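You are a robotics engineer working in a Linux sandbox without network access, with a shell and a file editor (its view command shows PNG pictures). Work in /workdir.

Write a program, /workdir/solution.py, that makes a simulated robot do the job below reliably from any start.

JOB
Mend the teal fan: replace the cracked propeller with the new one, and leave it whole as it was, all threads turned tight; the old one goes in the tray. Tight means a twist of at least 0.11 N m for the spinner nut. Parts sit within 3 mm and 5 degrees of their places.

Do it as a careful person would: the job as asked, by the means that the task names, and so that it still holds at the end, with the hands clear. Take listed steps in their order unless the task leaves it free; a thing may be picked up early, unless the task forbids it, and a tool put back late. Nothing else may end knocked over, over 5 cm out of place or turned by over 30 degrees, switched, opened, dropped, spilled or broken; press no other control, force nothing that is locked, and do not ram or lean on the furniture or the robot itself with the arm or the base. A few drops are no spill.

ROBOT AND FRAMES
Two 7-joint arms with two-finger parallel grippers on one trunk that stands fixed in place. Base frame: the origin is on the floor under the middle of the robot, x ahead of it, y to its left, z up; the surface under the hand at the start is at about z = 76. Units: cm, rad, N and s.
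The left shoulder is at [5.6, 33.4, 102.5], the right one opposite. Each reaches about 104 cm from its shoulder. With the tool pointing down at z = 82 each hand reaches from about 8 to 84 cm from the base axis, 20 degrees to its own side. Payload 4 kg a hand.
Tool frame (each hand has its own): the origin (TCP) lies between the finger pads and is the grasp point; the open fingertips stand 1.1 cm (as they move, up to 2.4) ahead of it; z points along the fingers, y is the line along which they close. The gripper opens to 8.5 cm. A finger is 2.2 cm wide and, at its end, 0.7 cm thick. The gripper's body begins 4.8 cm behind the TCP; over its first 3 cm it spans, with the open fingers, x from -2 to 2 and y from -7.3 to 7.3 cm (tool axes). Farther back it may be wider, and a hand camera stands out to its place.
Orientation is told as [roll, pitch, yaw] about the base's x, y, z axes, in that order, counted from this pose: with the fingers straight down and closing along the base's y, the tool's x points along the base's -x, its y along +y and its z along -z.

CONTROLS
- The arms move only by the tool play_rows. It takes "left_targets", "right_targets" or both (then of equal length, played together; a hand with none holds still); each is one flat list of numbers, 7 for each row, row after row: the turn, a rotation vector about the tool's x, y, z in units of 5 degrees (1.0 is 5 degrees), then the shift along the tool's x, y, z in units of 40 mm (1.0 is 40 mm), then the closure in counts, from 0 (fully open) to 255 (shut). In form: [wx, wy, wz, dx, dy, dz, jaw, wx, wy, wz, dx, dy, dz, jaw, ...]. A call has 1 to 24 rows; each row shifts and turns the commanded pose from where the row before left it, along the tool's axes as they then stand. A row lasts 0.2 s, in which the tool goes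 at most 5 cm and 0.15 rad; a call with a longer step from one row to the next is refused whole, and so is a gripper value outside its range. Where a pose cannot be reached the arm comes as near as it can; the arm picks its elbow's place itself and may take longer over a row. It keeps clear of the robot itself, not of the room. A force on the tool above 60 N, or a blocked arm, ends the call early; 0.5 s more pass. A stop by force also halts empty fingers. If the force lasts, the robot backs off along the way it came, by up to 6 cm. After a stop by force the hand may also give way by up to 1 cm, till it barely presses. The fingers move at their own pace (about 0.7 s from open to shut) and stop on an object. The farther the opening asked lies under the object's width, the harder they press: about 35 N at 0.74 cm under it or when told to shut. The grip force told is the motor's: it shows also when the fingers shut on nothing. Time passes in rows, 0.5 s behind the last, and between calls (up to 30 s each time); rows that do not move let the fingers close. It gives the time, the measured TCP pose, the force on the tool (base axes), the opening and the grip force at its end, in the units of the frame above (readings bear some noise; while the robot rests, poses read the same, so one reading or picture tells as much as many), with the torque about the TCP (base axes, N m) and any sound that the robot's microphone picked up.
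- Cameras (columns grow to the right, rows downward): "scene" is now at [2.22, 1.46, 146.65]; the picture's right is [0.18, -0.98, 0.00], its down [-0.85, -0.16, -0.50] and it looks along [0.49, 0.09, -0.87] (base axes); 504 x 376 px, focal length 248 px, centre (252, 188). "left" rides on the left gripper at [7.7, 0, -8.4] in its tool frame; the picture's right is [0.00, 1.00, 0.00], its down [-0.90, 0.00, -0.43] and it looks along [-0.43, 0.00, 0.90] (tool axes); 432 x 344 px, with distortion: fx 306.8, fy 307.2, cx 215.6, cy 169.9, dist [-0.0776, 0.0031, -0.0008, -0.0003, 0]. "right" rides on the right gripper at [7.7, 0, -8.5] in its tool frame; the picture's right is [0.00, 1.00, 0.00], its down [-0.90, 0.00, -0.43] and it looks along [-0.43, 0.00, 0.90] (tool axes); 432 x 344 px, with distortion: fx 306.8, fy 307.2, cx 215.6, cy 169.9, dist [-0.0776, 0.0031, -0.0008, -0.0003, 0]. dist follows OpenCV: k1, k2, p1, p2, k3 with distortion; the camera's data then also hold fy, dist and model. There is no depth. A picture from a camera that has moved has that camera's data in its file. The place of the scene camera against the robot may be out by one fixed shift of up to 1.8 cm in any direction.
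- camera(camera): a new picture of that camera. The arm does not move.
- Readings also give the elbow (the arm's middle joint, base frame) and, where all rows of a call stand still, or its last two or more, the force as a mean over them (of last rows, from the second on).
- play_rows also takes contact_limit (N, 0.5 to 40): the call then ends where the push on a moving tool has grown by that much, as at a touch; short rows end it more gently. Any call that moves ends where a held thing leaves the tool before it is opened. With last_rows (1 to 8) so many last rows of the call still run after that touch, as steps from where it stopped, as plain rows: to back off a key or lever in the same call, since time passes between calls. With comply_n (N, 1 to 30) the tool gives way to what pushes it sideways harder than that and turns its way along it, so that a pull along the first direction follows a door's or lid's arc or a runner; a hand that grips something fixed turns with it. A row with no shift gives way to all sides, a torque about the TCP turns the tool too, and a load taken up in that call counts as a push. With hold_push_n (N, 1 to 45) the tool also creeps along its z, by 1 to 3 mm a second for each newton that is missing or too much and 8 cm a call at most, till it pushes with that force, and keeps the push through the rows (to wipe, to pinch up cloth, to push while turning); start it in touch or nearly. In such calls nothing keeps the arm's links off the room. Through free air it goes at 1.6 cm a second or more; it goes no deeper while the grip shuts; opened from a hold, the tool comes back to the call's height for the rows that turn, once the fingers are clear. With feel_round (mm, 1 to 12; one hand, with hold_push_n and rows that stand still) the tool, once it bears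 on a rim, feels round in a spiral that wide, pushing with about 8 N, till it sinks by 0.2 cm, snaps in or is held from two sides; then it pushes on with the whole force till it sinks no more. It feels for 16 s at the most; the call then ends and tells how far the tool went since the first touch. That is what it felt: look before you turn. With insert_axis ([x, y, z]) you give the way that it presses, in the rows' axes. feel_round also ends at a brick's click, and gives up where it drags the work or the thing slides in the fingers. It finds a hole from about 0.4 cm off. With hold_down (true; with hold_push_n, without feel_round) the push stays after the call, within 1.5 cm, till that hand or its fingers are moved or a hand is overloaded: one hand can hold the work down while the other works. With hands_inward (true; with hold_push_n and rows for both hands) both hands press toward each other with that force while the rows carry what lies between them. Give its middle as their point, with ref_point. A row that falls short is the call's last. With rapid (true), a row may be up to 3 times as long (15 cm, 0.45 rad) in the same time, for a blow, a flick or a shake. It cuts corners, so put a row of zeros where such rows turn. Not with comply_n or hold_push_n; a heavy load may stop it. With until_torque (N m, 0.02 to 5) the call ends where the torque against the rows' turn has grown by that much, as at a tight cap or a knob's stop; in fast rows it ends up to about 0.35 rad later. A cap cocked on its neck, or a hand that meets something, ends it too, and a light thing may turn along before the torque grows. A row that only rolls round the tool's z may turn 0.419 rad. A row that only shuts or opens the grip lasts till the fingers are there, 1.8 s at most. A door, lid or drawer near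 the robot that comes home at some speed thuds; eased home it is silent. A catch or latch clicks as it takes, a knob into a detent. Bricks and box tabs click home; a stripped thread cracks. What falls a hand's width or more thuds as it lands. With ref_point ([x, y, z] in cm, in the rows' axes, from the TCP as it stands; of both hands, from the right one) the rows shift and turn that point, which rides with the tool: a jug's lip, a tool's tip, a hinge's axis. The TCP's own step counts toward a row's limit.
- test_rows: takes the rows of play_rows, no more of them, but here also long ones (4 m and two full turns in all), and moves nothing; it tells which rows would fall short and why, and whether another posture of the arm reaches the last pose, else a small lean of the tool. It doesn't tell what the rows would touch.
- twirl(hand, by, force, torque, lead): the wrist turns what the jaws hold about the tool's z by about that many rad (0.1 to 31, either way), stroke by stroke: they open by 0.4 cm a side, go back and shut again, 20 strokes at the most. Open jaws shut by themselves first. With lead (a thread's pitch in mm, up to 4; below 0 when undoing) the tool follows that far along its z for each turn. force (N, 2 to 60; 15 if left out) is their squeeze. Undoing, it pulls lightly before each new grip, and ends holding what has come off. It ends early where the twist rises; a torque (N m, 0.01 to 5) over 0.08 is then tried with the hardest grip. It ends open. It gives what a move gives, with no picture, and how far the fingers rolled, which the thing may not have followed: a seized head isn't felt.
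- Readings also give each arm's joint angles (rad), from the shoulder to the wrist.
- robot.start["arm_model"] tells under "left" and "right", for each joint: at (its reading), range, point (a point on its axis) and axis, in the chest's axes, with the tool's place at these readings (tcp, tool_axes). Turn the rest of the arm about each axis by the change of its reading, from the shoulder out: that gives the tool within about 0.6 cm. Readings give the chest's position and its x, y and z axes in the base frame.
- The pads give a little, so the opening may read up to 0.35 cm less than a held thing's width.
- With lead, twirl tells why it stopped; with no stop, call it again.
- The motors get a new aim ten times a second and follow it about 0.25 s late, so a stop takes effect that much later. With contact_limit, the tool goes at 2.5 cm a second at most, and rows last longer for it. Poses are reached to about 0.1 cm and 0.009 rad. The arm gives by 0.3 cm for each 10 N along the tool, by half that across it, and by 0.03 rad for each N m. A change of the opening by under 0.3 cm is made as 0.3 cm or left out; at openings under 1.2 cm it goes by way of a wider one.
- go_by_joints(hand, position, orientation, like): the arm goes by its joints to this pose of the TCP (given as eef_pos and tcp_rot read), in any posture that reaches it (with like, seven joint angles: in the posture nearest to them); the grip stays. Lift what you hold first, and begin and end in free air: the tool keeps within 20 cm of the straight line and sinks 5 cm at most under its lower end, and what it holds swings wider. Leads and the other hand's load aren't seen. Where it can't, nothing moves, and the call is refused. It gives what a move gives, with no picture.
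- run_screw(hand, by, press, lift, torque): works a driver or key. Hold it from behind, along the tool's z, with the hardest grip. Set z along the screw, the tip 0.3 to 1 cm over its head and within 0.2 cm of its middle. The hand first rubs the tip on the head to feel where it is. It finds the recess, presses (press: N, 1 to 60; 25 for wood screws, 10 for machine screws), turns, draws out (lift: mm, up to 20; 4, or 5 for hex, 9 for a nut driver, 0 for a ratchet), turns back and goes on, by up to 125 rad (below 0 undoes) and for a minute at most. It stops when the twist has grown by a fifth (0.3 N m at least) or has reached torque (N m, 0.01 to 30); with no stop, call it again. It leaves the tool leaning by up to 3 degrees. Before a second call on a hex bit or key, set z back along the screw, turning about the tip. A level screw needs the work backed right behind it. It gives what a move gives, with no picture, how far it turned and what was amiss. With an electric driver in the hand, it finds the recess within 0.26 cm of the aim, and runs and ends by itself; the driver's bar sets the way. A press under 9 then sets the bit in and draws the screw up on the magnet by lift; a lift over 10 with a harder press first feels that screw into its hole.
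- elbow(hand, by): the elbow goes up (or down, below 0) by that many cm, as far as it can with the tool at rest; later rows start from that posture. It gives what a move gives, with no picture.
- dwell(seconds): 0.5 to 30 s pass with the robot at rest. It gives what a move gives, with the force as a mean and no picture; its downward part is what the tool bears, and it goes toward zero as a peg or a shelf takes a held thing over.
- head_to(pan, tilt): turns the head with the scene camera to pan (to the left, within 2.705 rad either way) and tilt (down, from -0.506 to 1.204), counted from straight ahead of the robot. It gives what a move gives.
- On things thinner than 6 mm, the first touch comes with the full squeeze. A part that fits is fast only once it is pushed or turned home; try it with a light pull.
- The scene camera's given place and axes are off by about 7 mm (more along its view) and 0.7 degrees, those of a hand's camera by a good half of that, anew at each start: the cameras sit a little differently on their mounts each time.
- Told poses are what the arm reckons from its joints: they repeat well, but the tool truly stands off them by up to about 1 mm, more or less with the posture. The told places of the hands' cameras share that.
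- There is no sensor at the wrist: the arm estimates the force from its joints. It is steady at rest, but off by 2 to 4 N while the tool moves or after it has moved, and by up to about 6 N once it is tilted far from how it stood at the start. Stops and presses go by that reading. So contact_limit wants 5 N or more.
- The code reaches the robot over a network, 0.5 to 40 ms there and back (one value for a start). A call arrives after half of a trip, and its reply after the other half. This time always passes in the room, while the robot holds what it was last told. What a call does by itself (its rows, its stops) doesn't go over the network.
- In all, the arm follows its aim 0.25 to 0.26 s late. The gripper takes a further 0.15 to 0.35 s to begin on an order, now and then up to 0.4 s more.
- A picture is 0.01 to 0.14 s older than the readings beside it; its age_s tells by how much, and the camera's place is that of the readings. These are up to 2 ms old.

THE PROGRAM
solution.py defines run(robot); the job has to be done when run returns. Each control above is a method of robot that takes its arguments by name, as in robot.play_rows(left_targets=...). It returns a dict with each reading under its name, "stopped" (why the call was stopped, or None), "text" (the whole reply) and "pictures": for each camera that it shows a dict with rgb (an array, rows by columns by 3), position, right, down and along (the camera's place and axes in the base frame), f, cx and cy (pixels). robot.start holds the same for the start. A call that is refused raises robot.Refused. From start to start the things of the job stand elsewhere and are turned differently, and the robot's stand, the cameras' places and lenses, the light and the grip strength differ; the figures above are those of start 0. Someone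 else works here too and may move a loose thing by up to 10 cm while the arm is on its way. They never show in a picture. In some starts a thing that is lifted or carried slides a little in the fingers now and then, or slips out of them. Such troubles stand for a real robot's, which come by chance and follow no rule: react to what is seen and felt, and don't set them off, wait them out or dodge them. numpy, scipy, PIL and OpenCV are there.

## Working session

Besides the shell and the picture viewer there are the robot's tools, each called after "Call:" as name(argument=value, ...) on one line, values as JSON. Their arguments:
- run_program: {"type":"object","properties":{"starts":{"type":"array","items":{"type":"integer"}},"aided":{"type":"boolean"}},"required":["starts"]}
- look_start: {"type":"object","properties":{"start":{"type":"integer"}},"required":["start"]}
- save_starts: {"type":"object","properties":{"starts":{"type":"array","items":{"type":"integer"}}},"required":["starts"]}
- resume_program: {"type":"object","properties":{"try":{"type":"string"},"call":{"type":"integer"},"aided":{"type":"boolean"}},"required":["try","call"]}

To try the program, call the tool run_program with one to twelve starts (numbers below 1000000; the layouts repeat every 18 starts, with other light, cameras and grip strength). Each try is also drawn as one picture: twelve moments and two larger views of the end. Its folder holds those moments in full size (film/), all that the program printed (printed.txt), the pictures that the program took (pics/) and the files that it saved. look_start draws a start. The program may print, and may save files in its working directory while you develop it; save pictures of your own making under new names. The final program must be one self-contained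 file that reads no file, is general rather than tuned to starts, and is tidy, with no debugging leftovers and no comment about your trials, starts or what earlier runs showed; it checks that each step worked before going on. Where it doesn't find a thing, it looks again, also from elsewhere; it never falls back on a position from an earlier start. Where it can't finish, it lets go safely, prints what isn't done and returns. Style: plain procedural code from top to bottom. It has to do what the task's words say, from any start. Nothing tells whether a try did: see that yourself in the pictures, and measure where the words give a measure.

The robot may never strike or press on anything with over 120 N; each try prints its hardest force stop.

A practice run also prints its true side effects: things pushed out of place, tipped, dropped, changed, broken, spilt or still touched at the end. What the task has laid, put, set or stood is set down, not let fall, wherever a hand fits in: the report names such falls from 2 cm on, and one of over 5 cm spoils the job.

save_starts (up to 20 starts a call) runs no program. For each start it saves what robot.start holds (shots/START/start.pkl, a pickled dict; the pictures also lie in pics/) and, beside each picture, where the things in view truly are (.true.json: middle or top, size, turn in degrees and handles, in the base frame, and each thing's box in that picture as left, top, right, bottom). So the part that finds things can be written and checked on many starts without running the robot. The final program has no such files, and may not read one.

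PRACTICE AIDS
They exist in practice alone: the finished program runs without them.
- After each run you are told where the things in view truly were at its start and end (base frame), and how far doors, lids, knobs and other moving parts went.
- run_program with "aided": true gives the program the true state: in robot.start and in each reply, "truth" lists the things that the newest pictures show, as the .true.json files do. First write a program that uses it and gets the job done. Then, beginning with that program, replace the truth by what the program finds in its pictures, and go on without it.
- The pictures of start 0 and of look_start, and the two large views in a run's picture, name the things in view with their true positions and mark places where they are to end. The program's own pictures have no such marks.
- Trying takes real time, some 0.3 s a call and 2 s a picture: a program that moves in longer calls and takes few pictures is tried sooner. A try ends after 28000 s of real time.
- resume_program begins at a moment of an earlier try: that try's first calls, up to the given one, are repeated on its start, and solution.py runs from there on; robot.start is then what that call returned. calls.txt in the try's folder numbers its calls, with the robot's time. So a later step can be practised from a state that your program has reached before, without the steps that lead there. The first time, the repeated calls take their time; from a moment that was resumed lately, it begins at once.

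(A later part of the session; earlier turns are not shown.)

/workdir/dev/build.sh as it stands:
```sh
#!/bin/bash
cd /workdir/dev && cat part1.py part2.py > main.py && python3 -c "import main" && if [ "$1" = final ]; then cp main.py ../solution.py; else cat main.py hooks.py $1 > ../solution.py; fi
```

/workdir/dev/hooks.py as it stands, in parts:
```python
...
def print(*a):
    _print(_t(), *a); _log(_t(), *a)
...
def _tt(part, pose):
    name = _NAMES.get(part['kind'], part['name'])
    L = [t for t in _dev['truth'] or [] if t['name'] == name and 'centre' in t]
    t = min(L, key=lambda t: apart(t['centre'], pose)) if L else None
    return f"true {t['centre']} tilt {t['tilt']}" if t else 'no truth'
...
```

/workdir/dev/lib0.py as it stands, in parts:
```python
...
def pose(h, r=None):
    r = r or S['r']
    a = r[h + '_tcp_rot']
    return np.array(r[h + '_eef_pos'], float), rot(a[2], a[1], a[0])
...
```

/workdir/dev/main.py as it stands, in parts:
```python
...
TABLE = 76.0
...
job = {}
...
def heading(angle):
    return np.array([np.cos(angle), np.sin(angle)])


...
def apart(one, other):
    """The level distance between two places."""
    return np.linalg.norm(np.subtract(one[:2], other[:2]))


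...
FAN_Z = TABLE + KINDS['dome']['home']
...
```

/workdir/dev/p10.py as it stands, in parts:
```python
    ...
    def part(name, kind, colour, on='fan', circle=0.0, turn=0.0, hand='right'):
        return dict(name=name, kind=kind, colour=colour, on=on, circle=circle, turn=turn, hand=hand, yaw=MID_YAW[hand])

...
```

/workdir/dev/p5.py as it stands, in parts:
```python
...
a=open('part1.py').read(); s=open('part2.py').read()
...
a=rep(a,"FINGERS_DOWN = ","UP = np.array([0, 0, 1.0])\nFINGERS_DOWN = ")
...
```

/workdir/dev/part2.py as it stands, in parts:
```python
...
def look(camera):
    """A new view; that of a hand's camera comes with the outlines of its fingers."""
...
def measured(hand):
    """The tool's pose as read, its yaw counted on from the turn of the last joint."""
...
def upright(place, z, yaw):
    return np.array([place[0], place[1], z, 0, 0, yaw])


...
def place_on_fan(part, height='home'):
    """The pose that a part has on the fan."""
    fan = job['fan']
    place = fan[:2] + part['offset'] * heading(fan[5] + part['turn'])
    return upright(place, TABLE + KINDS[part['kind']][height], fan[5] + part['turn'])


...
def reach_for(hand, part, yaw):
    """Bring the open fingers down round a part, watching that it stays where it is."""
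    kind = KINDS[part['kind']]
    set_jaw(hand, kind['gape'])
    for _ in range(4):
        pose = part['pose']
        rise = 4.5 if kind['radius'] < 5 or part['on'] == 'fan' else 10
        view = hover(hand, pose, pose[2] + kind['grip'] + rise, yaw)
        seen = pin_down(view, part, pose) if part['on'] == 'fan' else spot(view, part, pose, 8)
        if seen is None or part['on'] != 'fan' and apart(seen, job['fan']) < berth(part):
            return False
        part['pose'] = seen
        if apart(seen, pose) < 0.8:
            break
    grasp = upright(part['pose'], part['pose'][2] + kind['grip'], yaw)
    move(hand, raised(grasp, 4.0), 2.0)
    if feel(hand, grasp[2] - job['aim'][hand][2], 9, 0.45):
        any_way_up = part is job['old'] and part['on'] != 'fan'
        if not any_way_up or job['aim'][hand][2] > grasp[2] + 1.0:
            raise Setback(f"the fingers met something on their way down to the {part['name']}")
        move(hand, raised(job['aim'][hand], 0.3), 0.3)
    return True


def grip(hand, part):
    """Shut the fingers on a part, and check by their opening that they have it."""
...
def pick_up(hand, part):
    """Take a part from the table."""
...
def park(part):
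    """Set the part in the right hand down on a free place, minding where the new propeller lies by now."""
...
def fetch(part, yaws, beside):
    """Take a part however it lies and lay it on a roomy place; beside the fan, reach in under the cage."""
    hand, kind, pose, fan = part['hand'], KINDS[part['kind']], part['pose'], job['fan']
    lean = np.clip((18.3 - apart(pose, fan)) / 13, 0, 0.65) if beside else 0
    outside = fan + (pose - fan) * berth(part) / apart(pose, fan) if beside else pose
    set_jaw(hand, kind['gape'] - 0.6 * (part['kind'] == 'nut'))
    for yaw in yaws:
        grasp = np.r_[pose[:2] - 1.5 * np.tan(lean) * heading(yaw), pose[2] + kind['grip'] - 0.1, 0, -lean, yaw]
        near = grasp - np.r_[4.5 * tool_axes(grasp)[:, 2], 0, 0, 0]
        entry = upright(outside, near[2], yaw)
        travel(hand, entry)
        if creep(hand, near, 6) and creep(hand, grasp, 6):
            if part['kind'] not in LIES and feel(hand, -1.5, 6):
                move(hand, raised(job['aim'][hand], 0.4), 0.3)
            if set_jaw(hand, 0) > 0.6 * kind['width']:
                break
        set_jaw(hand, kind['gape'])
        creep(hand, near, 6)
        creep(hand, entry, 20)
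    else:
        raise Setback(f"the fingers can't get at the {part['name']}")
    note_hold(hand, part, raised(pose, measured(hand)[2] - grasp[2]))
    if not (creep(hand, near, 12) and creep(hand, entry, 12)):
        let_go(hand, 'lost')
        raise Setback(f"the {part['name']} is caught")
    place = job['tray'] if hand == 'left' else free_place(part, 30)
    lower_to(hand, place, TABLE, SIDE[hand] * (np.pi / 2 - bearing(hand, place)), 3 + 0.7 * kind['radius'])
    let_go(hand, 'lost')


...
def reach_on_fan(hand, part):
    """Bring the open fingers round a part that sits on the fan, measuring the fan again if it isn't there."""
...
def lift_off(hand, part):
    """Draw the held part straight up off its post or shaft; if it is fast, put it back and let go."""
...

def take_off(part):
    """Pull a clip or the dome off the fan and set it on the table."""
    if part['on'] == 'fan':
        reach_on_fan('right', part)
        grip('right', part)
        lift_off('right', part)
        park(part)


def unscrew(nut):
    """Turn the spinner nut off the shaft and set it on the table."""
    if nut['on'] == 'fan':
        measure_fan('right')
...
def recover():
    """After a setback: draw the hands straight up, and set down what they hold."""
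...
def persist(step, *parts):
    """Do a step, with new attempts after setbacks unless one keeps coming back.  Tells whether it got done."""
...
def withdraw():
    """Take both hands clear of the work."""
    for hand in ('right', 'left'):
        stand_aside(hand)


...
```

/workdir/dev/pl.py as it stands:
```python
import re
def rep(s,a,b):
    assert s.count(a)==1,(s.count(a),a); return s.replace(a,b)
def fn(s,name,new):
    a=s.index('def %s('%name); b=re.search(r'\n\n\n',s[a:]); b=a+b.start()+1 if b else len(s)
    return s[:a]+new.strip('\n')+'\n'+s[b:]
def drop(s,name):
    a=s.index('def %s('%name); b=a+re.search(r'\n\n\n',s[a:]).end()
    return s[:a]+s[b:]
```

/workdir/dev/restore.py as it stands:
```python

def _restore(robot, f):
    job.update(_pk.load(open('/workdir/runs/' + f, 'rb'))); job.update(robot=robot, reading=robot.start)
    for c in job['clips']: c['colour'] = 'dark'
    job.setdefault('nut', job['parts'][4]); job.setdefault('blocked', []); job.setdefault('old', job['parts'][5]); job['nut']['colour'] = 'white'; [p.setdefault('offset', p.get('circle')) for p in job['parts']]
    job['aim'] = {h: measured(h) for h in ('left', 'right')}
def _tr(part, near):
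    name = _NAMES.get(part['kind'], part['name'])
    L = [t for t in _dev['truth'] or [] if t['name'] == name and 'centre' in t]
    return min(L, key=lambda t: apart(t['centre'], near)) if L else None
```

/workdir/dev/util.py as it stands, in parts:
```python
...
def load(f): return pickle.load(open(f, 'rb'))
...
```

```bash
cd /workdir/dev; ls ../runs/036_start83/*.state | grep 30; cat > x11.py <<'EOF'
def run(robot):
    import glob
    _restore(robot, sorted(glob.glob('/workdir/runs/036_start83/job_[23]??.state'))[-1][len('/workdir/runs/'):])
    for c in job['clips'][:2]: c['on'] = 'fan'; c['pose'] = place_on_fan(c)
    c = job['clips'][2]; c['on'] = 'lost'; c['pose'] = upright(measured('right'), TABLE, 0); job['jaw']['right'] = 255.
    print(c['pose'])
    print('RESULT', persist(click_on, c), persist(inspect)); withdraw()
EOF
cat restore.py x11.py > x.py; ./build.sh x.py
```

```text
(no output)
```

Call:
resume_program(try="035_start83", call=408, aided=true)

```text
start 83: the program ran to its end; ended at 1427 s after 98 calls; force stops 0; side effects: none; picture: runs/037_start83/film.png
truly, at the start (base frame, cm): teal fan middle [39.1, -7.2, 84.8], turned -93.0 degrees; new propeller middle [37.7, -43.1, 77.5], turned 40.0 degrees; wire dome middle [39.1, -7.2, 94.5], turned -93.0 degrees; spinner nut middle [38.2, -7.1, 93.4], turned -93.0 degrees; push-on clip middle [50.9, -7.8, 93.3], turned -93.0 degrees; push-on clip middle [32.4, 4.2, 93.3], turned -93.0 degrees; push-on clip middle [31.3, -17.8, 93.3], turned -93.0 degrees; cracked propeller middle [38.1, -8.1, 90.7], turned -93.0 degrees; tray top [32.4, 19.5, 76.4], turned -92.0 degrees; tray middle [32.4, 19.5, 77.7], turned -92.0 degrees; test block lid middle [52.2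, 30.0, 79.0], turned to -0.0 degrees (shut 0.0, open 100.0); teal fan leaflet middle [71.8, 0.2, 89.3], turned -90.0 degrees; quick-connect test block middle [53.0, 30.0, 78.1], turned -90.0 degrees
truly, at the end (base frame, cm): teal fan middle [39.0, -7.3, 84.8], turned -93.0 degrees; new propeller middle [38.9, -6.7, 90.7], turned 28.0 degrees; wire dome middle [39.0, -7.2, 94.5], turned -93.0 degrees; spinner nut middle [38.0, -7.2, 93.4], turned -115.0 degrees; push-on clip middle [50.7, -8.0, 93.3], turned -84.0 degrees; push-on clip middle [32.4, 4.2, 93.3], turned -107.0 degrees; push-on clip middle [31.0, -17.8, 93.3], turned -43.0 degrees; cracked propeller middle [32.4, 18.4, 77.9], turned -88.0 degrees; tray top [32.4, 19.5, 76.4], turned -92.0 degrees; new white capacitor middle [48.1, 53.7, 76.9], turned -70.0 degrees; test block lid middle [52.2, 30.0, 79.0], turned to -0.0 degrees (shut 0.0, open 100.0); new black capacitor middle [55.3, 56.9, 76.9], turned -20.0 degrees; quick-connect test block middle [53.0, 30.0, 78.1], turned -90.0 degrees; red motor lead middle [70.5, -44.7, 83.2]; capacitor meter middle [58.0, 65.0, 78.3], turned -90.0 degrees; fan head middle [77.0, -45.4, 86.1], turned to 0.1 degrees (shut 0.0, open 35.0)
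truly, parts that move: test block lid turns from 0 (shut) to 100 (open) degrees: -0 at the start, -0 to -0 on the way, -0 at the end; fan head turns from 0 (shut) to 35 (open) degrees: 0.1 at the start, 0.1 to 0.1 on the way, 0.1 at the end; fan rotor turns from 0 (shut) to 360 (open) degrees: -0 at the start, -0 to -0 on the way, -0 at the end
[1215s #0] [34.64 -1.31 76.    0.    0.    0.  ]
[1414s #94] RESULT True True
```

```bash
cd /workdir/dev; cp part1.py part1_v9.py; cp part2.py part2_v9.py; ./build.sh x10.py
```

```text
(no output)
```

Call:
run_program(starts=[89,90,91,92,93,94,95,96], aided=true)

```text
start 89: the program ran to its end; ended at 920 s after 317 calls; force stops 0; side effects: sf cracked is still touched; sf cracked was dropped, not set down; picture: runs/038_start89/film.png
truly, at the start (base frame, cm): teal fan middle [47.3, 0.5, 84.8], turned -102.0 degrees; new propeller middle [45.4, -33.5, 77.5], turned -42.0 degrees; wire dome middle [47.3, 0.5, 94.5], turned -102.0 degrees; spinner nut middle [46.4, 0.7, 93.4], turned -102.0 degrees; push-on clip middle [58.8, -1.8, 93.3], turned -102.0 degrees; push-on clip middle [42.4, 12.8, 93.3], turned -102.0 degrees; push-on clip middle [38.0, -8.8, 93.3], turned -102.0 degrees; cracked propeller middle [46.2, -0.2, 90.7], turned -102.0 degrees; tray top [37.5, 30.9, 76.4], turned -91.0 degrees; tray middle [37.5, 30.9, 77.7], turned -91.0 degrees; test block lid middle [57.3, 40.0, 79.0], turned to -0.0 degrees (shut 0.0, open 100.0); quick-connect test block middle [58.0, 40.0, 78.1], turned -90.0 degrees
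truly, at the end (base frame, cm): teal fan middle [47.3, 0.5, 84.8], turned -102.0 degrees; new propeller middle [45.4, -33.5, 77.5], turned -42.0 degrees; wire dome middle [40.4, -72.3, 78.7], turned -102.0 degrees; spinner nut middle [36.0, -19.3, 77.1], turned -138.0 degrees; push-on clip middle [58.1, -18.9, 76.9], turned -169.0 degrees; push-on clip middle [52.5, -20.8, 76.9], turned -169.0 degrees; push-on clip middle [57.5, -25.2, 76.9], turned -79.0 degrees; cracked propeller middle [18.2, 11.5, 75.4], turned -114.0 degrees; tray top [37.5, 30.9, 76.4], turned -90.0 degrees; test block lid middle [57.3, 40.0, 79.0], turned to -0.0 degrees (shut 0.0, open 100.0); quick-connect test block middle [58.0, 40.0, 78.1], turned -90.0 degrees; tray middle [37.5, 30.9, 77.7], turned -90.0 degrees; new white capacitor middle [53.1, 63.7, 76.9], turned -70.0 degrees; red motor lead middle [75.5, -34.7, 83.2]; new black capacitor middle [60.3, 66.9, 76.9], turned -20.0 degrees; taped splice middle [71.4, -45.7, 76.5], turned -90.0 degrees
truly, parts that move: test block lid turns from 0 (shut) to 100 (open) degrees: -0 at the start, -0 to -0 on the way, -0 at the end; fan head turns from 0 (shut) to 35 (open) degrees: 0.1 at the start, 0.1 to 0.1 on the way, 0.1 at the end; fan rotor turns from 0 (shut) to 360 (open) degrees: -0 at the start, -0 to -0 on the way, -0 at the end
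[258s #128] FORCED dome r 72 [([-5.9, -73.0, 2.7], 0)]
[258s #128] Setback: the dome has slipped out of the fingers
[631s #198] FORCED cracked propeller r 15 [([-27.7, 11.7, -0.5], 169)]
[631s #198] Setback: the cracked propeller has slipped out of the fingers
[769s #253] Setback: the cracked propeller isn't to be found
[907s #308] Setback: the cracked propeller isn't to be found
[908s #309] Setback: dev: given up
[909s #310] Setback: dev: given up
[909s #311] Setback: dev: given up
[910s #312] Setback: dev: given up
[920s #317] Not done: lay the cracked propeller in the tray; fit the new propeller; tighten the spinner nut; put the dome back; click on the far clip; click on the right clip; click on the left clip; check the closed fan

start 90: the program ran to its end; ended at 1671 s after 578 calls; force stops 0; side effects: none; picture: runs/038_start90/film.png
truly, at the start (base frame, cm): teal fan middle [39.8, 3.8, 84.8], turned -83.0 degrees; new propeller middle [42.9, -23.9, 77.5], turned 28.0 degrees; wire dome middle [39.8, 3.8, 94.5], turned -83.0 degrees; spinner nut middle [38.8, 3.7, 93.4], turned -83.0 degrees; push-on clip middle [51.4, 5.3, 93.3], turned -83.0 degrees; push-on clip middle [31.1, 13.8, 93.3], turned -83.0 degrees; push-on clip middle [34.0, -8.1, 93.3], turned -83.0 degrees; cracked propeller middle [39.0, 2.7, 90.7], turned -83.0 degrees; tray top [37.8, 34.9, 76.4], turned -88.0 degrees; tray middle [37.8, 34.9, 77.7], turned -88.0 degrees; test block lid middle [57.2, 40.0, 79.0], turned to -0.0 degrees (shut 0.0, open 100.0)
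truly, at the end (base frame, cm): teal fan middle [39.7, 3.7, 84.8], turned -83.0 degrees; new propeller middle [39.5, 4.2, 90.7], turned 37.0 degrees; wire dome middle [39.8, 3.7, 94.5], turned -83.0 degrees; push-on clip middle [51.4, 5.2, 93.3], turned -82.0 degrees; push-on clip middle [31.1, 13.7, 93.3], turned -86.0 degrees; push-on clip middle [69.3, -33.0, 77.0], turned -136.0 degrees; cracked propeller middle [37.9, 33.6, 77.9], turned -96.0 degrees; tray top [37.8, 34.9, 76.4], turned -88.0 degrees; test block lid middle [57.2, 40.0, 79.0], turned to -0.0 degrees (shut 0.0, open 100.0); tray middle [37.8, 34.9, 77.7], turned -88.0 degrees; quick-connect test block middle [58.0, 40.0, 78.1], turned -90.0 degrees; new white capacitor middle [53.1, 63.7, 76.9], turned -70.0 degrees; new black capacitor middle [60.3, 66.9, 76.9], turned -20.0 degrees; red motor lead middle [75.5, -34.7, 83.2]; taped splice middle [71.4, -45.7, 76.5], turned -90.0 degrees
truly, parts that move: test block lid turns from 0 (shut) to 100 (open) degrees: -0 at the start, -0 to -0 on the way, -0 at the end; fan head turns from 0 (shut) to 35 (open) degrees: 0.1 at the start, 0.1 to 0.1 on the way, 0.1 at the end; fan rotor turns from 0 (shut) to 360 (open) degrees: -0 at the start, -0 to -0 on the way, -0 at the end
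[179s #89] FORCED right clip r 29 [([19.2, -24.4, 0.9], 0), ([-7.7, 10.1, 17.3], 0), ([30.5, -36.7, 1.0], 93)]
[179s #89] Setback: the right clip has slipped out of the fingers
[388s #177] Setback: the right clip isn't to be found
[617s #267] Setback: the right clip isn't to be found
[618s #268] Setback: dev: given up
[619s #269] Setback: dev: given up
[620s #270] Setback: dev: given up
[621s #271] Setback: dev: given up
[1053s #374] FORCED cracked propeller r 6 [([-0.1, 8.6, 17.4], 5)]
[1053s #374] Setback: the cracked propeller has slipped out of the fingers
[1598s #539] Setback: dev: given up
[1598s #540] Setback: dev: given up
[1599s #541] Setback: dev: given up
[1600s #542] Setback: dev: given up
[1671s #578] Not done: click on the right clip

start 91: the program ran to its end; ended at 1546 s after 540 calls; force stops 0; side effects: none; picture: runs/038_start91/film.png
truly, at the start (base frame, cm): teal fan middle [43.1, -18.6, 84.8], turned -87.0 degrees; new propeller middle [42.4, -47.3, 77.5], turned 136.0 degrees; wire dome middle [43.1, -18.6, 94.5], turned -87.0 degrees; spinner nut middle [42.1, -18.6, 93.4], turned -87.0 degrees; push-on clip middle [54.8, -18.0, 93.3], turned -87.0 degrees; push-on clip middle [35.3, -7.9, 93.3], turned -87.0 degrees; push-on clip middle [36.3, -29.9, 93.3], turned -87.0 degrees; cracked propeller middle [42.2, -19.6, 90.7], turned -87.0 degrees; tray top [37.7, 12.3, 76.4], turned -95.0 degrees; tray middle [37.7, 12.3, 77.7], turned -95.0 degrees; test block lid middle [57.2, 20.0, 79.0], turned to -0.0 degrees (shut 0.0, open 100.0)
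truly, at the end (base frame, cm): teal fan middle [43.1, -18.6, 84.8], turned -88.0 degrees; new propeller middle [42.2, -19.6, 90.7], turned -89.0 degrees; wire dome middle [43.1, -18.5, 94.5], turned -87.0 degrees; push-on clip middle [54.9, -18.1, 93.3], turned -121.0 degrees; push-on clip middle [35.4, -7.9, 93.3], turned -88.0 degrees; push-on clip middle [36.3, -29.9, 93.3], turned -87.0 degrees; cracked propeller middle [37.9, 11.1, 77.9], turned -88.0 degrees; tray top [37.7, 12.3, 76.4], turned -95.0 degrees; meter test key middle [55.8, 55.0, 79.8], slid to -0.0 (shut 0.0, open 0.2); new white capacitor middle [53.1, 43.7, 76.9], turned -70.0 degrees; new black capacitor middle [60.3, 46.9, 76.9], turned -20.0 degrees; capacitor meter middle [63.0, 55.0, 78.3], turned -90.0 degrees; red motor lead middle [75.5, -54.7, 83.2]; test block lid middle [57.2, 20.0, 79.0], turned to -0.0 degrees (shut 0.0, open 100.0); quick-connect test block middle [58.0, 20.0, 78.1], turned -90.0 degrees; taped splice middle [71.4, -65.7, 76.5], turned -90.0 degrees
truly, parts that move: test block lid turns from 0 (shut) to 100 (open) degrees: -0 at the start, -0 to -0 on the way, -0 at the end; meter test key slides from 0 (shut) to 2 (open) mm: -0 at the start, -0 to -0 on the way, -0 at the end; fan head turns from 0 (shut) to 35 (open) degrees: 0.1 at the start, 0.1 to 0.1 on the way, 0.1 at the end; fan rotor turns from 0 (shut) to 360 (open) degrees: -0 at the start, -0 to -0 on the way, -0 at the end
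[157s #72] FORCED far clip r 25 [([7.2, -41.4, 0.9], 82), ([-6.9, 10.7, 17.3], 0), ([-5.9, -11.3, 17.3], 0)]
[157s #72] Setback: the far clip has slipped out of the fingers
[194s #91] Setback: the far clip has slipped out of the fingers
[324s #157] FORCED dome r 25 [([-0.1, -24.3, 3.7], 5)]
[324s #157] Setback: the dome has slipped out of the fingers
[685s #218] FORCED spinner nut r 14 [([16.5, -17.1, 1.1], 180)]
[685s #218] Setback: the spinner nut has slipped out of the fingers
[937s #336] Setback: the new propeller isn't where it was
[989s #360] FORCED new propeller r 40 [([7.7, -41.9, 1.5], 0)]
[989s #360] Setback: the new propeller has slipped out of the fingers
[1546s #540] The fan is mended.

start 92: the program ran to its end; ended at 1153 s after 423 calls; force stops 0; side effects: sf cracked was dropped, not set down; picture: runs/038_start92/film.png
truly, at the start (base frame, cm): teal fan middle [40.5, -9.2, 84.8], turned -88.0 degrees; new propeller middle [36.7, -44.3, 77.5], turned 19.0 degrees; wire dome middle [40.5, -9.2, 94.5], turned -88.0 degrees; spinner nut middle [39.5, -9.3, 93.4], turned -88.0 degrees; push-on clip middle [52.2, -8.9, 93.3], turned -88.0 degrees; push-on clip middle [32.9, 1.5, 93.3], turned -88.0 degrees; push-on clip middle [33.5, -20.5, 93.3], turned -88.0 degrees; cracked propeller middle [39.6, -10.2, 90.7], turned -88.0 degrees; tray top [32.1, 20.5, 76.4], turned -85.0 degrees; teal fan leaflet middle [71.2, 0.0, 89.3], turned -88.0 degrees; tray middle [32.1, 20.5, 77.7], turned -85.0 degrees; test block lid middle [52.2, 30.0, 79.0], turned to -0.0 degrees (shut 0.0, open 100.0); quick-connect test block middle [53.0, 30.0, 78.1], turned -90.0 degrees
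truly, at the end (base frame, cm): teal fan middle [40.5, -9.3, 84.8], turned -88.0 degrees; new propeller middle [36.7, -44.3, 77.5], turned 19.0 degrees; wire dome middle [35.6, -81.8, 78.7], turned -88.0 degrees; spinner nut middle [49.0, -53.6, 77.1], turned -162.0 degrees; push-on clip middle [52.5, -27.8, 76.9], turned -156.0 degrees; push-on clip middle [50.5, -41.6, 76.9], turned -89.0 degrees; push-on clip middle [51.4, -35.4, 76.9], turned -66.0 degrees; cracked propeller middle [32.8, 5.0, 79.1], turned -30.0 degrees; tray top [32.1, 20.5, 76.4], turned -85.0 degrees; new white capacitor middle [48.1, 53.7, 76.9], turned -70.0 degrees; test block lid middle [52.2, 30.0, 79.0], turned to -0.0 degrees (shut 0.0, open 100.0); new black capacitor middle [55.3, 56.9, 76.9], turned -20.0 degrees; quick-connect test block middle [53.0, 30.0, 78.1], turned -90.0 degrees; red motor lead middle [70.5, -44.7, 83.2]; taped splice middle [66.4, -55.7, 76.5], turned -90.0 degrees; fan head middle [77.0, -45.4, 86.1], turned to 0.1 degrees (shut 0.0, open 35.0)
truly, parts that move: test block lid turns from 0 (shut) to 100 (open) degrees: -0 at the start, -0 to -0 on the way, -0 at the end; fan head turns from 0 (shut) to 35 (open) degrees: 0.1 at the start, 0.1 to 0.1 on the way, 0.1 at the end; fan rotor turns from 0 (shut) to 360 (open) degrees: -0 at the start, -0 to -0 on the way, -0 at the end
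[187s #91] FORCED right clip r 26 [([13.0, -18.5, 0.9], 0), ([-6.6, 10.8, 17.3], 0), ([11.9, -26.1, 0.9], 0)]
[187s #91] Setback: the right clip has slipped out of the fingers
[585s #178] FORCED spinner nut r 19 [([8.2, -14.2, 1.1], 180)]
[585s #178] Setback: the spinner nut has slipped out of the fingers
[839s #296] FORCED cracked propeller r 20 [([-6.3, 14.7, 3.1], 20)]
[839s #296] Setback: the cracked propeller has slipped out of the fingers
[924s #330] Setback: the fingers can't get at the cracked propeller
[997s #359] Setback: the fingers can't get at the cracked propeller
[1069s #388] Setback: the fingers can't get at the cracked propeller
[1143s #417] Setback: the fingers can't get at the cracked propeller
[1153s #423] Not done: lay the cracked propeller in the tray; fit the new propeller; tighten the spinner nut; put the dome back; click on the far clip; click on the right clip; click on the left clip; check the closed fan

start 93: the program ran to its end; ended at 1095 s after 405 calls; force stops 0; side effects: none; picture: runs/038_start93/film.png
truly, at the start (base frame, cm): teal fan middle [40.7, -15.8, 84.8], turned -83.0 degrees; new propeller middle [34.9, -46.8, 77.5], turned -146.0 degrees; wire dome middle [40.7, -15.8, 94.5], turned -83.0 degrees; push-on clip middle [52.4, -14.3, 93.3], turned -83.0 degrees; push-on clip middle [32.1, -5.8, 93.3], turned -83.0 degrees; push-on clip middle [34.9, -27.6, 93.3], turned -83.0 degrees; cracked propeller middle [39.9, -16.8, 90.7], turned -83.0 degrees; tray top [31.2, 19.6, 76.4], turned -89.0 degrees; test block lid middle [52.2, 25.0, 79.0], turned to -0.0 degrees (shut 0.0, open 100.0); teal fan leaflet middle [71.6, -1.6, 89.3], turned -90.0 degrees; quick-connect test block middle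 [53.0, 25.0, 78.1], turned -90.0 degrees; tray middle [31.2, 19.6, 77.7], turned -89.0 degrees
truly, at the end (base frame, cm): teal fan middle [40.7, -15.8, 84.8], turned -83.0 degrees; new propeller middle [34.9, -46.9, 77.5], turned -141.0 degrees; wire dome middle [38.3, -60.3, 79.6], turned -78.0 degrees; spinner nut middle [23.5, -74.4, 77.1], turned 34.0 degrees; push-on clip middle [50.2, -52.9, 76.9], turned -77.0 degrees; push-on clip middle [50.8, -48.4, 76.9], turned -83.0 degrees; cracked propeller middle [30.6, 18.9, 77.9], turned -166.0 degrees; tray top [31.2, 19.6, 76.4], turned -89.0 degrees; new white capacitor middle [48.1, 48.7, 76.9], turned -70.0 degrees; new black capacitor middle [55.3, 51.9, 76.9], turned -20.0 degrees; test block lid middle [52.2, 25.0, 79.0], turned to -0.0 degrees (shut 0.0, open 100.0); capacitor meter middle [58.0, 60.0, 78.3], turned -90.0 degrees; red motor lead middle [70.5, -49.7, 83.2]; quick-connect test block middle [53.0, 25.0, 78.1], turned -90.0 degrees; taped splice middle [66.4, -60.7, 76.5], turned -90.0 degrees; fan head middle [76.9, -50.4, 86.1], turned to 0.1 degrees (shut 0.0, open 35.0)
truly, parts that move: test block lid turns from 0 (shut) to 100 (open) degrees: -0 at the start, -0 to -0 on the way, -0 at the end; fan head turns from 0 (shut) to 35 (open) degrees: 0.1 at the start, 0.1 to 0.1 on the way, 0.1 at the end; fan rotor turns from 0 (shut) to 360 (open) degrees: -0 at the start, -0 to -0 on the way, -0 at the end
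[270s #132] FORCED dome r 45 [([-1.4, -43.7, 3.6], 4)]
[270s #132] Setback: the dome has slipped out of the fingers
[576s #173] FORCED spinner nut r 20 [([10.1, -17.7, 1.1], 0)]
[576s #173] Setback: the spinner nut has slipped out of the fingers
[701s #233] FORCED cracked propeller r 8 [([-2.8, 3.8, 15.4], 20)]
[701s #233] Setback: the cracked propeller has slipped out of the fingers
[913s #322] Setback: the fingers met something on their way down to the new propeller
[970s #348] Setback: the fingers met something on their way down to the new propeller
[1027s #374] Setback: the fingers met something on their way down to the new propeller
[1085s #400] Setback: the fingers met something on their way down to the new propeller
[1095s #405] Not done: fit the new propeller; tighten the spinner nut; put the dome back; click on the far clip; click on the right clip; click on the left clip; check the closed fan

start 94: the program ran to its end; ended at 1629 s after 578 calls; force stops 0; side effects: none; picture: runs/038_start94/film.png
truly, at the start (base frame, cm): teal fan middle [46.5, 3.1, 84.8], turned -94.0 degrees; new propeller middle [40.4, -25.2, 77.5], turned -133.0 degrees; wire dome middle [46.5, 3.1, 94.5], turned -94.0 degrees; spinner nut middle [45.5, 3.2, 93.4], turned -94.0 degrees; push-on clip middle [58.2, 2.2, 93.3], turned -94.0 degrees; push-on clip middle [40.0, 14.6, 93.3], turned -94.0 degrees; push-on clip middle [38.4, -7.3, 93.3], turned -94.0 degrees; cracked propeller middle [45.5, 2.2, 90.7], turned -94.0 degrees; tray top [37.1, 30.4, 76.4], turned -95.0 degrees; tray middle [37.1, 30.4, 77.7], turned -95.0 degrees; test block lid middle [57.2, 40.0, 79.0], turned to -0.0 degrees (shut 0.0, open 100.0)
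truly, at the end (base frame, cm): teal fan middle [46.4, 2.8, 84.8], turned -94.0 degrees; new propeller middle [46.4, 3.3, 90.7], turned 25.0 degrees; wire dome middle [46.6, 2.8, 94.5], turned -94.0 degrees; push-on clip middle [39.9, 14.3, 93.3], turned -95.0 degrees; push-on clip middle [38.5, -7.7, 93.3], turned -95.0 degrees; cracked propeller middle [36.9, 29.2, 77.9], turned -127.0 degrees; tray top [37.1, 30.4, 76.4], turned -95.0 degrees; test block lid middle [57.2, 40.0, 79.0], turned to -0.0 degrees (shut 0.0, open 100.0); quick-connect test block middle [58.0, 40.0, 78.1], turned -90.0 degrees; tray middle [37.1, 30.4, 77.7], turned -95.0 degrees; new white capacitor middle [53.1, 63.7, 76.9], turned -70.0 degrees; red motor lead middle [75.5, -34.7, 83.2]; new black capacitor middle [60.3, 66.9, 76.9], turned -20.0 degrees; taped splice middle [71.4, -45.7, 76.5], turned -90.0 degrees
truly, parts that move: test block lid turns from 0 (shut) to 100 (open) degrees: -0 at the start, -0 to -0 on the way, -0 at the end; fan head turns from 0 (shut) to 35 (open) degrees: 0.1 at the start, 0.1 to 0.1 on the way, 0.1 at the end; fan rotor turns from 0 (shut) to 360 (open) degrees: -0 at the start, -0 to -0 on the way, -0 at the end; lower loop-side guard clip turns from 0 (shut) to 80 (open) degrees: 80 at the start, 80 to 80 on the way, 80 at the end
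[565s #166] FORCED spinner nut r 19 [([10.5, -19.6, 1.1], 0)]
[565s #166] Setback: the spinner nut has slipped out of the fingers
[635s #203] FORCED cracked propeller r 5 [([-1.1, 2.8, 17.8], 12)]
[635s #203] Setback: the cracked propeller has slipped out of the fingers
[788s #274] FORCED new propeller r 25 [([-4.6, -23.6, 1.5], 0)]
[788s #274] Setback: the new propeller has slipped out of the fingers
[1233s #392] FORCED dome r 47 [([-2.2, -43.6, 2.7], 0)]
[1233s #392] Setback: the dome has slipped out of the fingers
[1346s #447] FORCED far clip r 19 [([13.3, -28.5, 0.9], 82), ([9.7, -32.5, 0.9], 0)]
[1346s #447] Setback: the far clip has slipped out of the fingers
[1629s #578] The fan is mended.

start 95: the program ran to its end; ended at 1578 s after 557 calls; force stops 0; side effects: none; picture: runs/038_start95/film.png
truly, at the start (base frame, cm): teal fan middle [47.7, -7.7, 84.8], turned -74.0 degrees; new propeller middle [47.5, -39.1, 77.5], turned 40.0 degrees; wire dome middle [47.7, -7.7, 94.5], turned -74.0 degrees; spinner nut middle [46.8, -8.0, 93.4], turned -74.0 degrees; push-on clip middle [59.1, -4.6, 93.3], turned -74.0 degrees; push-on clip middle [37.7, 0.9, 93.3], turned -74.0 degrees; push-on clip middle [43.7, -20.3, 93.3], turned -74.0 degrees; cracked propeller middle [47.1, -8.9, 90.7], turned -74.0 degrees; tray top [41.1, 22.2, 76.4], turned -91.0 degrees; tray middle [41.1, 22.2, 77.7], turned -91.0 degrees
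truly, at the end (base frame, cm): teal fan middle [47.7, -7.9, 84.8], turned -74.0 degrees; new propeller middle [45.9, -7.9, 90.7], turned 167.0 degrees; wire dome middle [47.8, -7.8, 94.5], turned -74.0 degrees; push-on clip middle [59.0, -4.6, 93.3], turned -18.0 degrees; push-on clip middle [37.7, 0.7, 93.3], turned -162.0 degrees; push-on clip middle [43.8, -20.5, 93.3], turned -71.0 degrees; cracked propeller middle [40.7, 21.1, 77.9], turned -117.0 degrees; tray top [41.1, 22.2, 76.4], turned -91.0 degrees; new white capacitor middle [58.1, 53.7, 76.9], turned -70.0 degrees; test block lid middle [62.3, 30.0, 79.0], turned to -0.0 degrees (shut 0.0, open 100.0); tray middle [41.1, 22.2, 77.7], turned -91.0 degrees; quick-connect test block middle [63.0, 30.0, 78.1], turned -90.0 degrees; new black capacitor middle [65.3, 56.9, 76.9], turned -20.0 degrees
truly, parts that move: test block lid turns from 0 (shut) to 100 (open) degrees: -0 at the start, -0 to -0 on the way, -0 at the end; fan head turns from 0 (shut) to 35 (open) degrees: 0.1 at the start, 0.1 to 0.1 on the way, 0.1 at the end; fan rotor turns from 0 (shut) to 360 (open) degrees: -0 at the start, -0 to -0 on the way, -0 at the end; lower loop-side guard clip turns from 0 (shut) to 80 (open) degrees: 80 at the start, 80 to 80 on the way, 80 at the end
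[148s #71] FORCED far clip r 18 [([13.3, -14.4, 0.9], 0), ([-9.1, 8.9, 17.3], 0), ([-3.1, -12.3, 17.3], 0)]
[148s #71] Setback: the far clip has slipped out of the fingers
[283s #136] FORCED left clip r 5 [([16.2, -25.5, 0.9], 0), ([3.3, -5.5, 20.2], 88), ([9.6, -20.5, 0.9], 0)]
[283s #136] Setback: the left clip has slipped out of the fingers
[810s #280] FORCED cracked propeller r 5 [([-1.0, 4.9, 17.8], 5)]
[810s #280] Setback: the cracked propeller has slipped out of the fingers
[962s #353] FORCED new propeller r 24 [([1.2, -20.6, 1.5], 0)]
[962s #353] Setback: the new propeller has slipped out of the fingers
[1578s #557] The fan is mended.

start 96: the program ran to its end; ended at 1435 s after 491 calls; force stops 0; side effects: none; picture: runs/038_start96/film.png
truly, at the start (base frame, cm): teal fan middle [37.1, -16.5, 84.8], turned -83.0 degrees; new propeller middle [40.0, -47.3, 77.5], turned 139.0 degrees; wire dome middle [37.1, -16.5, 94.5], turned -83.0 degrees; push-on clip middle [48.8, -15.1, 93.3], turned -83.0 degrees; push-on clip middle [28.6, -6.5, 93.3], turned -83.0 degrees; push-on clip middle [31.2, -28.3, 93.3], turned -83.0 degrees; cracked propeller middle [36.3, -17.6, 90.7], turned -83.0 degrees; tray top [32.3, 11.0, 76.4], turned -84.0 degrees; teal fan leaflet middle [70.9, -11.0, 89.3], turned -93.0 degrees; test block lid middle [52.2, 20.0, 79.0], turned to -0.0 degrees (shut 0.0, open 100.0); quick-connect test block middle [53.0, 20.0, 78.1], turned -90.0 degrees; tray middle [32.3, 11.0, 77.7], turned -84.0 degrees; red motor lead middle [70.5, -54.7, 83.2]; fan head middle [76.9, -55.4, 86.1], turned to 0.1 degrees (shut 0.0, open 35.0)
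truly, at the end (base frame, cm): teal fan middle [37.1, -16.6, 84.8], turned -85.0 degrees; new propeller middle [35.3, -16.2, 90.7], turned 153.0 degrees; wire dome middle [37.1, -16.6, 94.5], turned -85.0 degrees; spinner nut middle [36.2, -16.7, 93.4], turned -120.0 degrees; push-on clip middle [48.8, -15.6, 93.3], turned -83.0 degrees; push-on clip middle [28.9, -6.2, 93.3], turned -101.0 degrees; push-on clip middle [30.7, -28.1, 93.3], turned -64.0 degrees; cracked propeller middle [32.0, 9.9, 77.9], turned -134.0 degrees; tray top [32.3, 11.0, 76.4], turned -84.0 degrees; new white capacitor middle [48.1, 43.7, 76.9], turned -70.0 degrees; new black capacitor middle [55.3, 46.9, 76.9], turned -20.0 degrees; capacitor meter middle [58.0, 55.0, 78.3], turned -90.0 degrees; red motor lead middle [70.5, -54.7, 83.2]; test block lid middle [52.2, 20.0, 79.0], turned to -0.0 degrees (shut 0.0, open 100.0); fan head middle [76.9, -55.4, 86.1], turned to 0.1 degrees (shut 0.0, open 35.0); taped splice middle [66.4, -65.7, 76.5], turned -90.0 degrees
truly, parts that move: test block lid turns from 0 (shut) to 100 (open) degrees: -0 at the start, -0 to -0 on the way, -0 at the end; fan head turns from 0 (shut) to 35 (open) degrees: 0.1 at the start, 0.1 to 0.1 on the way, 0.1 at the end; fan rotor turns from 0 (shut) to 360 (open) degrees: -0 at the start, -0 to -0 on the way, -0 at the end
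[234s #111] FORCED left clip r 33 [([-12.4, -34.4, 0.9], 0), ([-8.4, -38.2, 0.9], 0)]
[234s #111] Setback: the left clip has slipped out of the fingers
[593s #178] FORCED spinner nut r 15 [([21.6, 14.2, 1.1], 0)]
[593s #178] Setback: the spinner nut has slipped out of the fingers
[691s #229] FORCED cracked propeller r 5 [([-0.9, 6.8, 17.8], 4)]
[691s #229] Setback: the cracked propeller has slipped out of the fingers
[1285s #420] FORCED right clip r 35 [([12.7, 1.1, 17.3], 0), ([-12.4, -34.4, 0.9], 0), ([-7.9, -32.2, 0.9], 0)]
[1285s #420] Setback: the right clip has slipped out of the fingers
[1435s #491] The fan is mended.
```

```bash
cd /workdir; awk '/FORCED cracked/{f=1} f' runs/038_start92/log.txt | head -32 | cut -c1-250; echo; awk '/FORCED dome/{f=1} f' runs/038_start93/log.txt | head -12 | cut -c1-220; python3 - <<'EOF'
import glob,pickle,cv2,numpy as np
ims=[]
for f in sorted(glob.glob('runs/038_start92/*_left_locate.pkl'))[:2]+sorted(glob.glob('runs/038_start93/*_right_reach_for.pkl'))[-1:]:
    ims.append(pickle.load(open(f,'rb'))['pic']['rgb'].astype(np.uint8)[...,::-1])
cv2.imwrite('v/a.png',np.hstack(ims))
EOF
```

```text
[839s #296] FORCED cracked propeller r 20 [([-6.3, 14.7, 3.1], 20)]
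[839s #296] Setback: the cracked propeller has slipped out of the fingers
    [859s #304] locate cracked propeller 072_left_locate [32.65  6.44 78.4 ] tri 0.69 true [33.3, 5.4, 79.1] tilt 20
    [876s #309] play_rows left [32.64, 6.52, 83.13] [0.0, -0.084, -1.031] w 6.04 F [1.1, 0.8, 0.7] stopped in row 12 (left hand): touch 
    [878s #310] play_rows left [32.67, 6.45, 83.12] [0.002, -0.087, -1.033] w 6.04 F [1.1, 0.2, 0.9] stopped in row 3 (left hand): touch 
    [897s #318] play_rows left [32.59, 6.59, 83.12] [0.002, -0.087, -1.033] w 5.92 F [1.0, 0.2, -2.0] stopped in row 12 (left hand): touch 
    [898s #319] play_rows left [32.66, 6.51, 83.1] [0.003, -0.096, -1.033] w 5.92 F [-0.1, -0.1, -2.6] stopped in row 4 (left hand): touch 
    [919s #327] play_rows left [31.46, 8.67, 87.0] [0.0, -0.056, -0.033] w 6.0 F [-0.9, 0.0, -0.6] stopped in row 13 (left hand): touch 
    [921s #329] play_rows left [31.45, 8.65, 87.0] [-0.001, -0.063, -0.033] w 6.04 F [-0.7, -0.9, 0.5] stopped in row 2 (left hand): touch 
    [924s #330] fetch RAISED 072_left_locate score 0.54
[924s #330] Setback: the fingers can't get at the cracked propeller
    [937s #338] locate cracked propeller 075_left_locate [32.14  5.64 78.7 ] tri 0.67 true [32.8, 5.0, 79.1] tilt 19
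    [954s #343] play_rows left [31.93, 5.98, 84.59] [-0.001, -0.122, -1.058] w 6.04 F [1.3, 1.5, 1.0] stopped in row 9 (left hand): touch 
    [970s #349] play_rows left [31.95, 6.06, 84.46] [-0.003, -0.126, -1.058] w 6.04 F [-0.3, -0.4, -0.2] stopped in row 9 (left hand): touch 
    [988s #355] play_rows left [31.23, 6.0, 87.25] [0.0, -0.117, -0.054] w 6.0 F [0.2, 1.7, 0.6] stopped in row 19 (left hand): touch 
    [990s #356] play_rows left [31.55, 5.83, 84.9] [-0.008, -0.122, -0.061] w 6.04 F [-2.6, 1.3, 0.4] stopped in row 9 (left hand): touch 
    [993s #358] play_rows left [31.42, 5.82, 86.57] [0.007, -0.121, -0.059] w 6.0 F [-2.1, 3.8, -0.8] stopped in row 7 (left hand): touch 
    [997s #359] fetch RAISED 075_left_locate score 0.54
[997s #359] Setback: the fingers can't get at the cracked propeller
    [1010s #367] locate cracked propeller 078_left_locate [32.14  5.64 78.7 ] tri 0.7 true [32.8, 5.0, 79.1] tilt 19
    [1028s #372] play_rows left [31.93, 5.98, 84.56] [0.002, -0.126, -1.058] w 6.0 F [-0.7, 0.3, -0.7] stopped in row 9 (left hand): touch 
    [1043s #378] play_rows left [32.01, 5.99, 84.5] [-0.003, -0.129, -1.059] w 6.04 F [0.5, 0.9, 0.9] stopped in row 9 (left hand): touch 
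    [1062s #385] play_rows left [31.37, 5.98, 87.13] [0.004, -0.124, -0.059] w 6.0 F [-4.0, 3.6, 0.6] stopped in row 2 (left hand): touch 
    [1069s #388] fetch RAISED 078_left_locate score 0.54
[1069s #388] Setback: the fingers can't get at the cracked propeller
    [1082s #396] locate cracked propeller 081_left_locate [32.14  5.64 78.4 ] tri 0.69 true [32.8, 5.0, 79.1] tilt 19
    [1100s #401] play_rows left [31.92, 5.97, 84.58] [-0.002, -0.122, -1.054] w 6.0 F [-0.3, 1.9, 0.5] stopped in row 9 (left hand): touch 
    [1115s #407] play_rows left [31.91, 6.06, 84.46] [-0.002, -0.126, -1.058] w 6.04 F [1.4, -0.1, -1.2] stopped in row 8 (left hand): touch 
    [1133s #413] play_rows left [31.27, 5.85, 86.96] [0.0, -0.124, -0.057] w 6.0 F [0.8, 2.9, -0.9] stopped in row 20 (left hand): touch 
    [1136s #414] play_rows left [31.57, 5.83, 84.81] [-0.004, -0.127, -0.059] w 6.04 F [-2.0, 1.7, 0.6] stopped in row 8 (left hand): touch 
    [1143s #417] fetch RAISED 081_left_locate score 0.54
[1143s #417] Setback: the fingers can't get at the cracked propeller

[270s #132] FORCED dome r 45 [([-1.4, -43.7, 3.6], 4)]
[270s #132] Setback: the dome has slipped out of the fingers
    [283s #139] locate dome 039_right_locate [ 37.38 -60.01  76.  ] tri 0.91 true [38.4, -59.7, 79.6] tilt 4
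    [289s #141] pin_down dome 040_right_look_closely score 0.44 pose [ 37.26 -60.1   76.  ] err [-0.19 -0.2   0.3 ] yawerr 0.4 tilt 4
    [289s #141] look_closely dome 040_right_look_closely (array([ 37.26, -60.1 ,  76.  ,  -0.  ,  -0.  ,   0.22]), 'upright') true [38.4, -59.7, 79.6] tilt 4
[289s #141] STEP unscrew ['spinner nut']
    [306s #149] measure_fan right 042_right_measure_fan score 0.63 fan [ 39.76 -15.97] 7.25 err [ 0.02 -0.05] 0.3 tilt 0
    [313s #152] pin_down spinner nut 043_right_reach_for score 0.73 pose [ 39.84 -15.93  92.2 ] err [ 0.04 -0.03 -0.  ] yawerr 0.0 tilt 0
    [360s #156] twirl right [39.84, -15.98, 95.25] [-0.004, -0.002, -1.284] w 5.08 F [-0.5, -1.0, 1.1] fingers rolled: -7.4 | strokes: 4 STOP=None
    [404s #158] twirl right [39.8, -15.93, 95.55] [-0.007, 0.003, -0.174] w 5.08 F [0.6, -1.1, 1.2] fingers rolled: -7.4 | strokes: 4 STOP=None
    [444s #160] twirl right [39.87, -15.87, 95.6] [-0.005, 0.005, 0.944] w 5.08 F [0.4, -2.6, 1.6] fingers rolled: -7.4 | strokes: 3 STOP=None
    [498s #162] twirl right [39.84, -15.93, 95.88] [-0.011, -0.007, -1.079] w 5.08 F [-0.3, -2.6, 0.1] fingers rolled: -7.4 | strokes: 4 STOP=None
```

View /workdir/v/a.png

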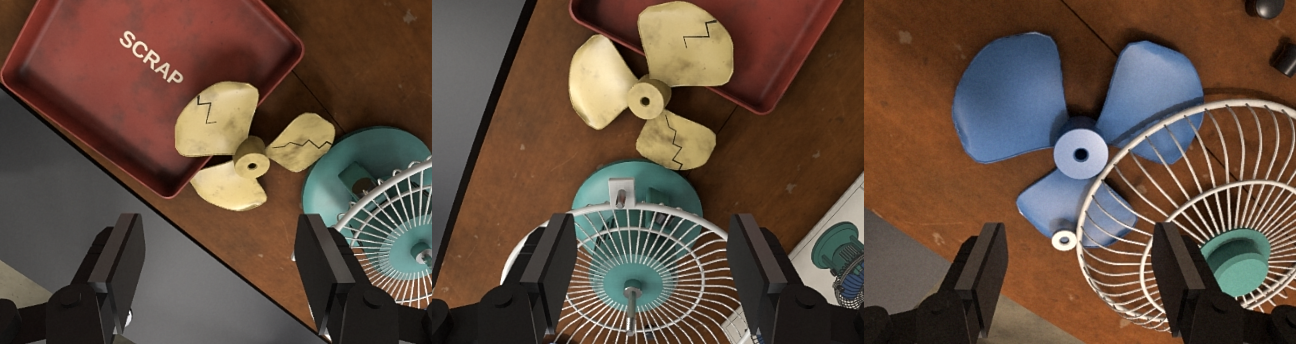

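```bash
cd /workdir/dev; cat > p12.py <<'EOF'
from pl import *
s=open('part2.py').read()
s=rep(s,"""    lean = np.clip((18.3 - apart(pose, fan)) / 13, 0, 0.65) if beside else 0
""","""    height = pose[2] + kind['grip'] - 0.1
""")
s=rep(s,"""    for yaw in yaws:
        grasp = np.r_[pose[:2] - 1.5 * np.tan(lean) * heading(yaw), pose[2] + kind['grip'] - 0.1, 0, -lean, yaw]
""","""    for yaw, clearance in zip(yaws, (18.3, 19.5, 19.5)):
        lean = np.clip((clearance - apart(pose, fan)) / (FAN_Z - height), 0, 0.65) if beside else 0
        grasp = np.r_[pose[:2] - 1.5 * np.tan(lean) * heading(yaw), height, 0, -lean, yaw]
""")
s=rep(s,"""        any_way_up = part is job['old'] and part['on'] != 'fan'
        if not any_way_up or job['aim'][hand][2] > grasp[2] + 1.0:
""","""        may_lie_high = part['on'] != 'fan' and (part is job['old'] or part is job['dome'])
        if not may_lie_high or job['aim'][hand][2] > grasp[2] + 1.0:
""")
s=fn(s,'take_off','''
def take_off(part):
    """Pull a clip or the dome off the fan and set it on the table; a fallen dome is parked anew."""
    if part['on'] == 'fan':
        reach_on_fan('right', part)
        grip('right', part)
        lift_off('right', part)
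    elif part is job['dome'] and apart(part['pose'], part['parking']) > 3:
        pick_up('right', part)
    if part['on'] == 'hand':
        park(part)
''')
open('part2.py','w').write(s)
EOF
python3 p12.py; grep -n STEP ../runs/038_start92/log.txt | tail -4; grep -n STEP ../runs/038_start93/log.txt | sed -n 4,7p; cat > x11.py <<'EOF'
def run(robot):
    import glob
    left = measured_ = robot.start['left_width'] < 1
    d, call = ('038_start92', 296) if left else ('038_start93', 132)
    n = max(k for k in (int(f.split('_')[-1][:-6]) for f in glob.glob(f'/workdir/runs/{d}/job_*.state')) if k < call)
    _restore(robot, f'{d}/job_{n}.state'); hand = 'left' if left else 'right'
    c = job['old'] if left else job['dome']; c['on'] = 'lost'; c['pose'] = upright(measured(hand), TABLE, c['pose'][5]); job['jaw'][hand] = 255.
    print('RESULT', persist(scrap if left else take_off, c)); look('scene'); print(_tt(c, c['pose']))
    if not left: persist(find, job['new']); print(persist(lambda p: pick_up('right', p), job['new'])); recover()
    withdraw()
EOF
cat restore.py x11.py > x.py; ./build.sh x.py
```

```text
41:[297s #145] STEP unscrew ['spinner nut']
74:[791s #272] STEP scrap ['cracked propeller']
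112:[1143s #417] STEP recover []
113:[1145s #418] STEP withdraw []
25:[196s #94] STEP take_off ['left clip']
32:[235s #116] STEP take_off ['dome']
42:[289s #141] STEP unscrew ['spinner nut']
61:[652s #207] STEP scrap ['cracked propeller']
```

Call:
resume_program(try="038_start92", call=296, aided=true)

```text
start 92: the program ran to its end; ended at 1003 s after 66 calls; force stops 0; side effects: none; picture: runs/039_start92/film.png
truly, at the start (base frame, cm): teal fan middle [40.5, -9.2, 84.8], turned -88.0 degrees; new propeller middle [36.7, -44.3, 77.5], turned 19.0 degrees; wire dome middle [40.5, -9.2, 94.5], turned -88.0 degrees; spinner nut middle [39.5, -9.3, 93.4], turned -88.0 degrees; push-on clip middle [52.2, -8.9, 93.3], turned -88.0 degrees; push-on clip middle [32.9, 1.5, 93.3], turned -88.0 degrees; push-on clip middle [33.5, -20.5, 93.3], turned -88.0 degrees; cracked propeller middle [39.6, -10.2, 90.7], turned -88.0 degrees; tray top [32.1, 20.5, 76.4], turned -85.0 degrees; teal fan leaflet middle [71.2, 0.0, 89.3], turned -88.0 degrees; tray middle [32.1, 20.5, 77.7], turned -85.0 degrees; test block lid middle [52.2, 30.0, 79.0], turned to -0.0 degrees (shut 0.0, open 100.0); quick-connect test block middle [53.0, 30.0, 78.1], turned -90.0 degrees
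truly, at the end (base frame, cm): teal fan middle [40.5, -9.3, 84.8], turned -88.0 degrees; new propeller middle [36.7, -44.3, 77.5], turned 19.0 degrees; wire dome middle [35.6, -81.8, 78.7], turned -88.0 degrees; spinner nut middle [49.0, -53.6, 77.1], turned -162.0 degrees; push-on clip middle [52.5, -27.8, 76.9], turned -156.0 degrees; push-on clip middle [50.5, -41.6, 76.9], turned -89.0 degrees; push-on clip middle [51.4, -35.4, 76.9], turned -66.0 degrees; cracked propeller middle [32.4, 21.5, 77.9], turned 98.0 degrees; tray top [32.2, 20.8, 76.4], turned -85.0 degrees; new white capacitor middle [48.1, 53.7, 76.9], turned -70.0 degrees; test block lid middle [52.2, 30.0, 79.0], turned to -0.0 degrees (shut 0.0, open 100.0); new black capacitor middle [55.3, 56.9, 76.9], turned -20.0 degrees; quick-connect test block middle [53.0, 30.0, 78.1], turned -90.0 degrees; red motor lead middle [70.5, -44.7, 83.2]; capacitor meter middle [58.0, 65.0, 78.3], turned -90.0 degrees; taped splice middle [66.4, -55.7, 76.5], turned -90.0 degrees
truly, parts that move: test block lid turns from 0 (shut) to 100 (open) degrees: -0 at the start, -0 to -0 on the way, -0 at the end; fan head turns from 0 (shut) to 35 (open) degrees: 0.1 at the start, 0.1 to 0.1 on the way, 0.1 at the end; fan rotor turns from 0 (shut) to 360 (open) degrees: -0 at the start, -0 to -0 on the way, -0 at the end
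[1000s #63] RESULT True
[1000s #64] true [32.4, 21.5, 77.9] tilt 0
```

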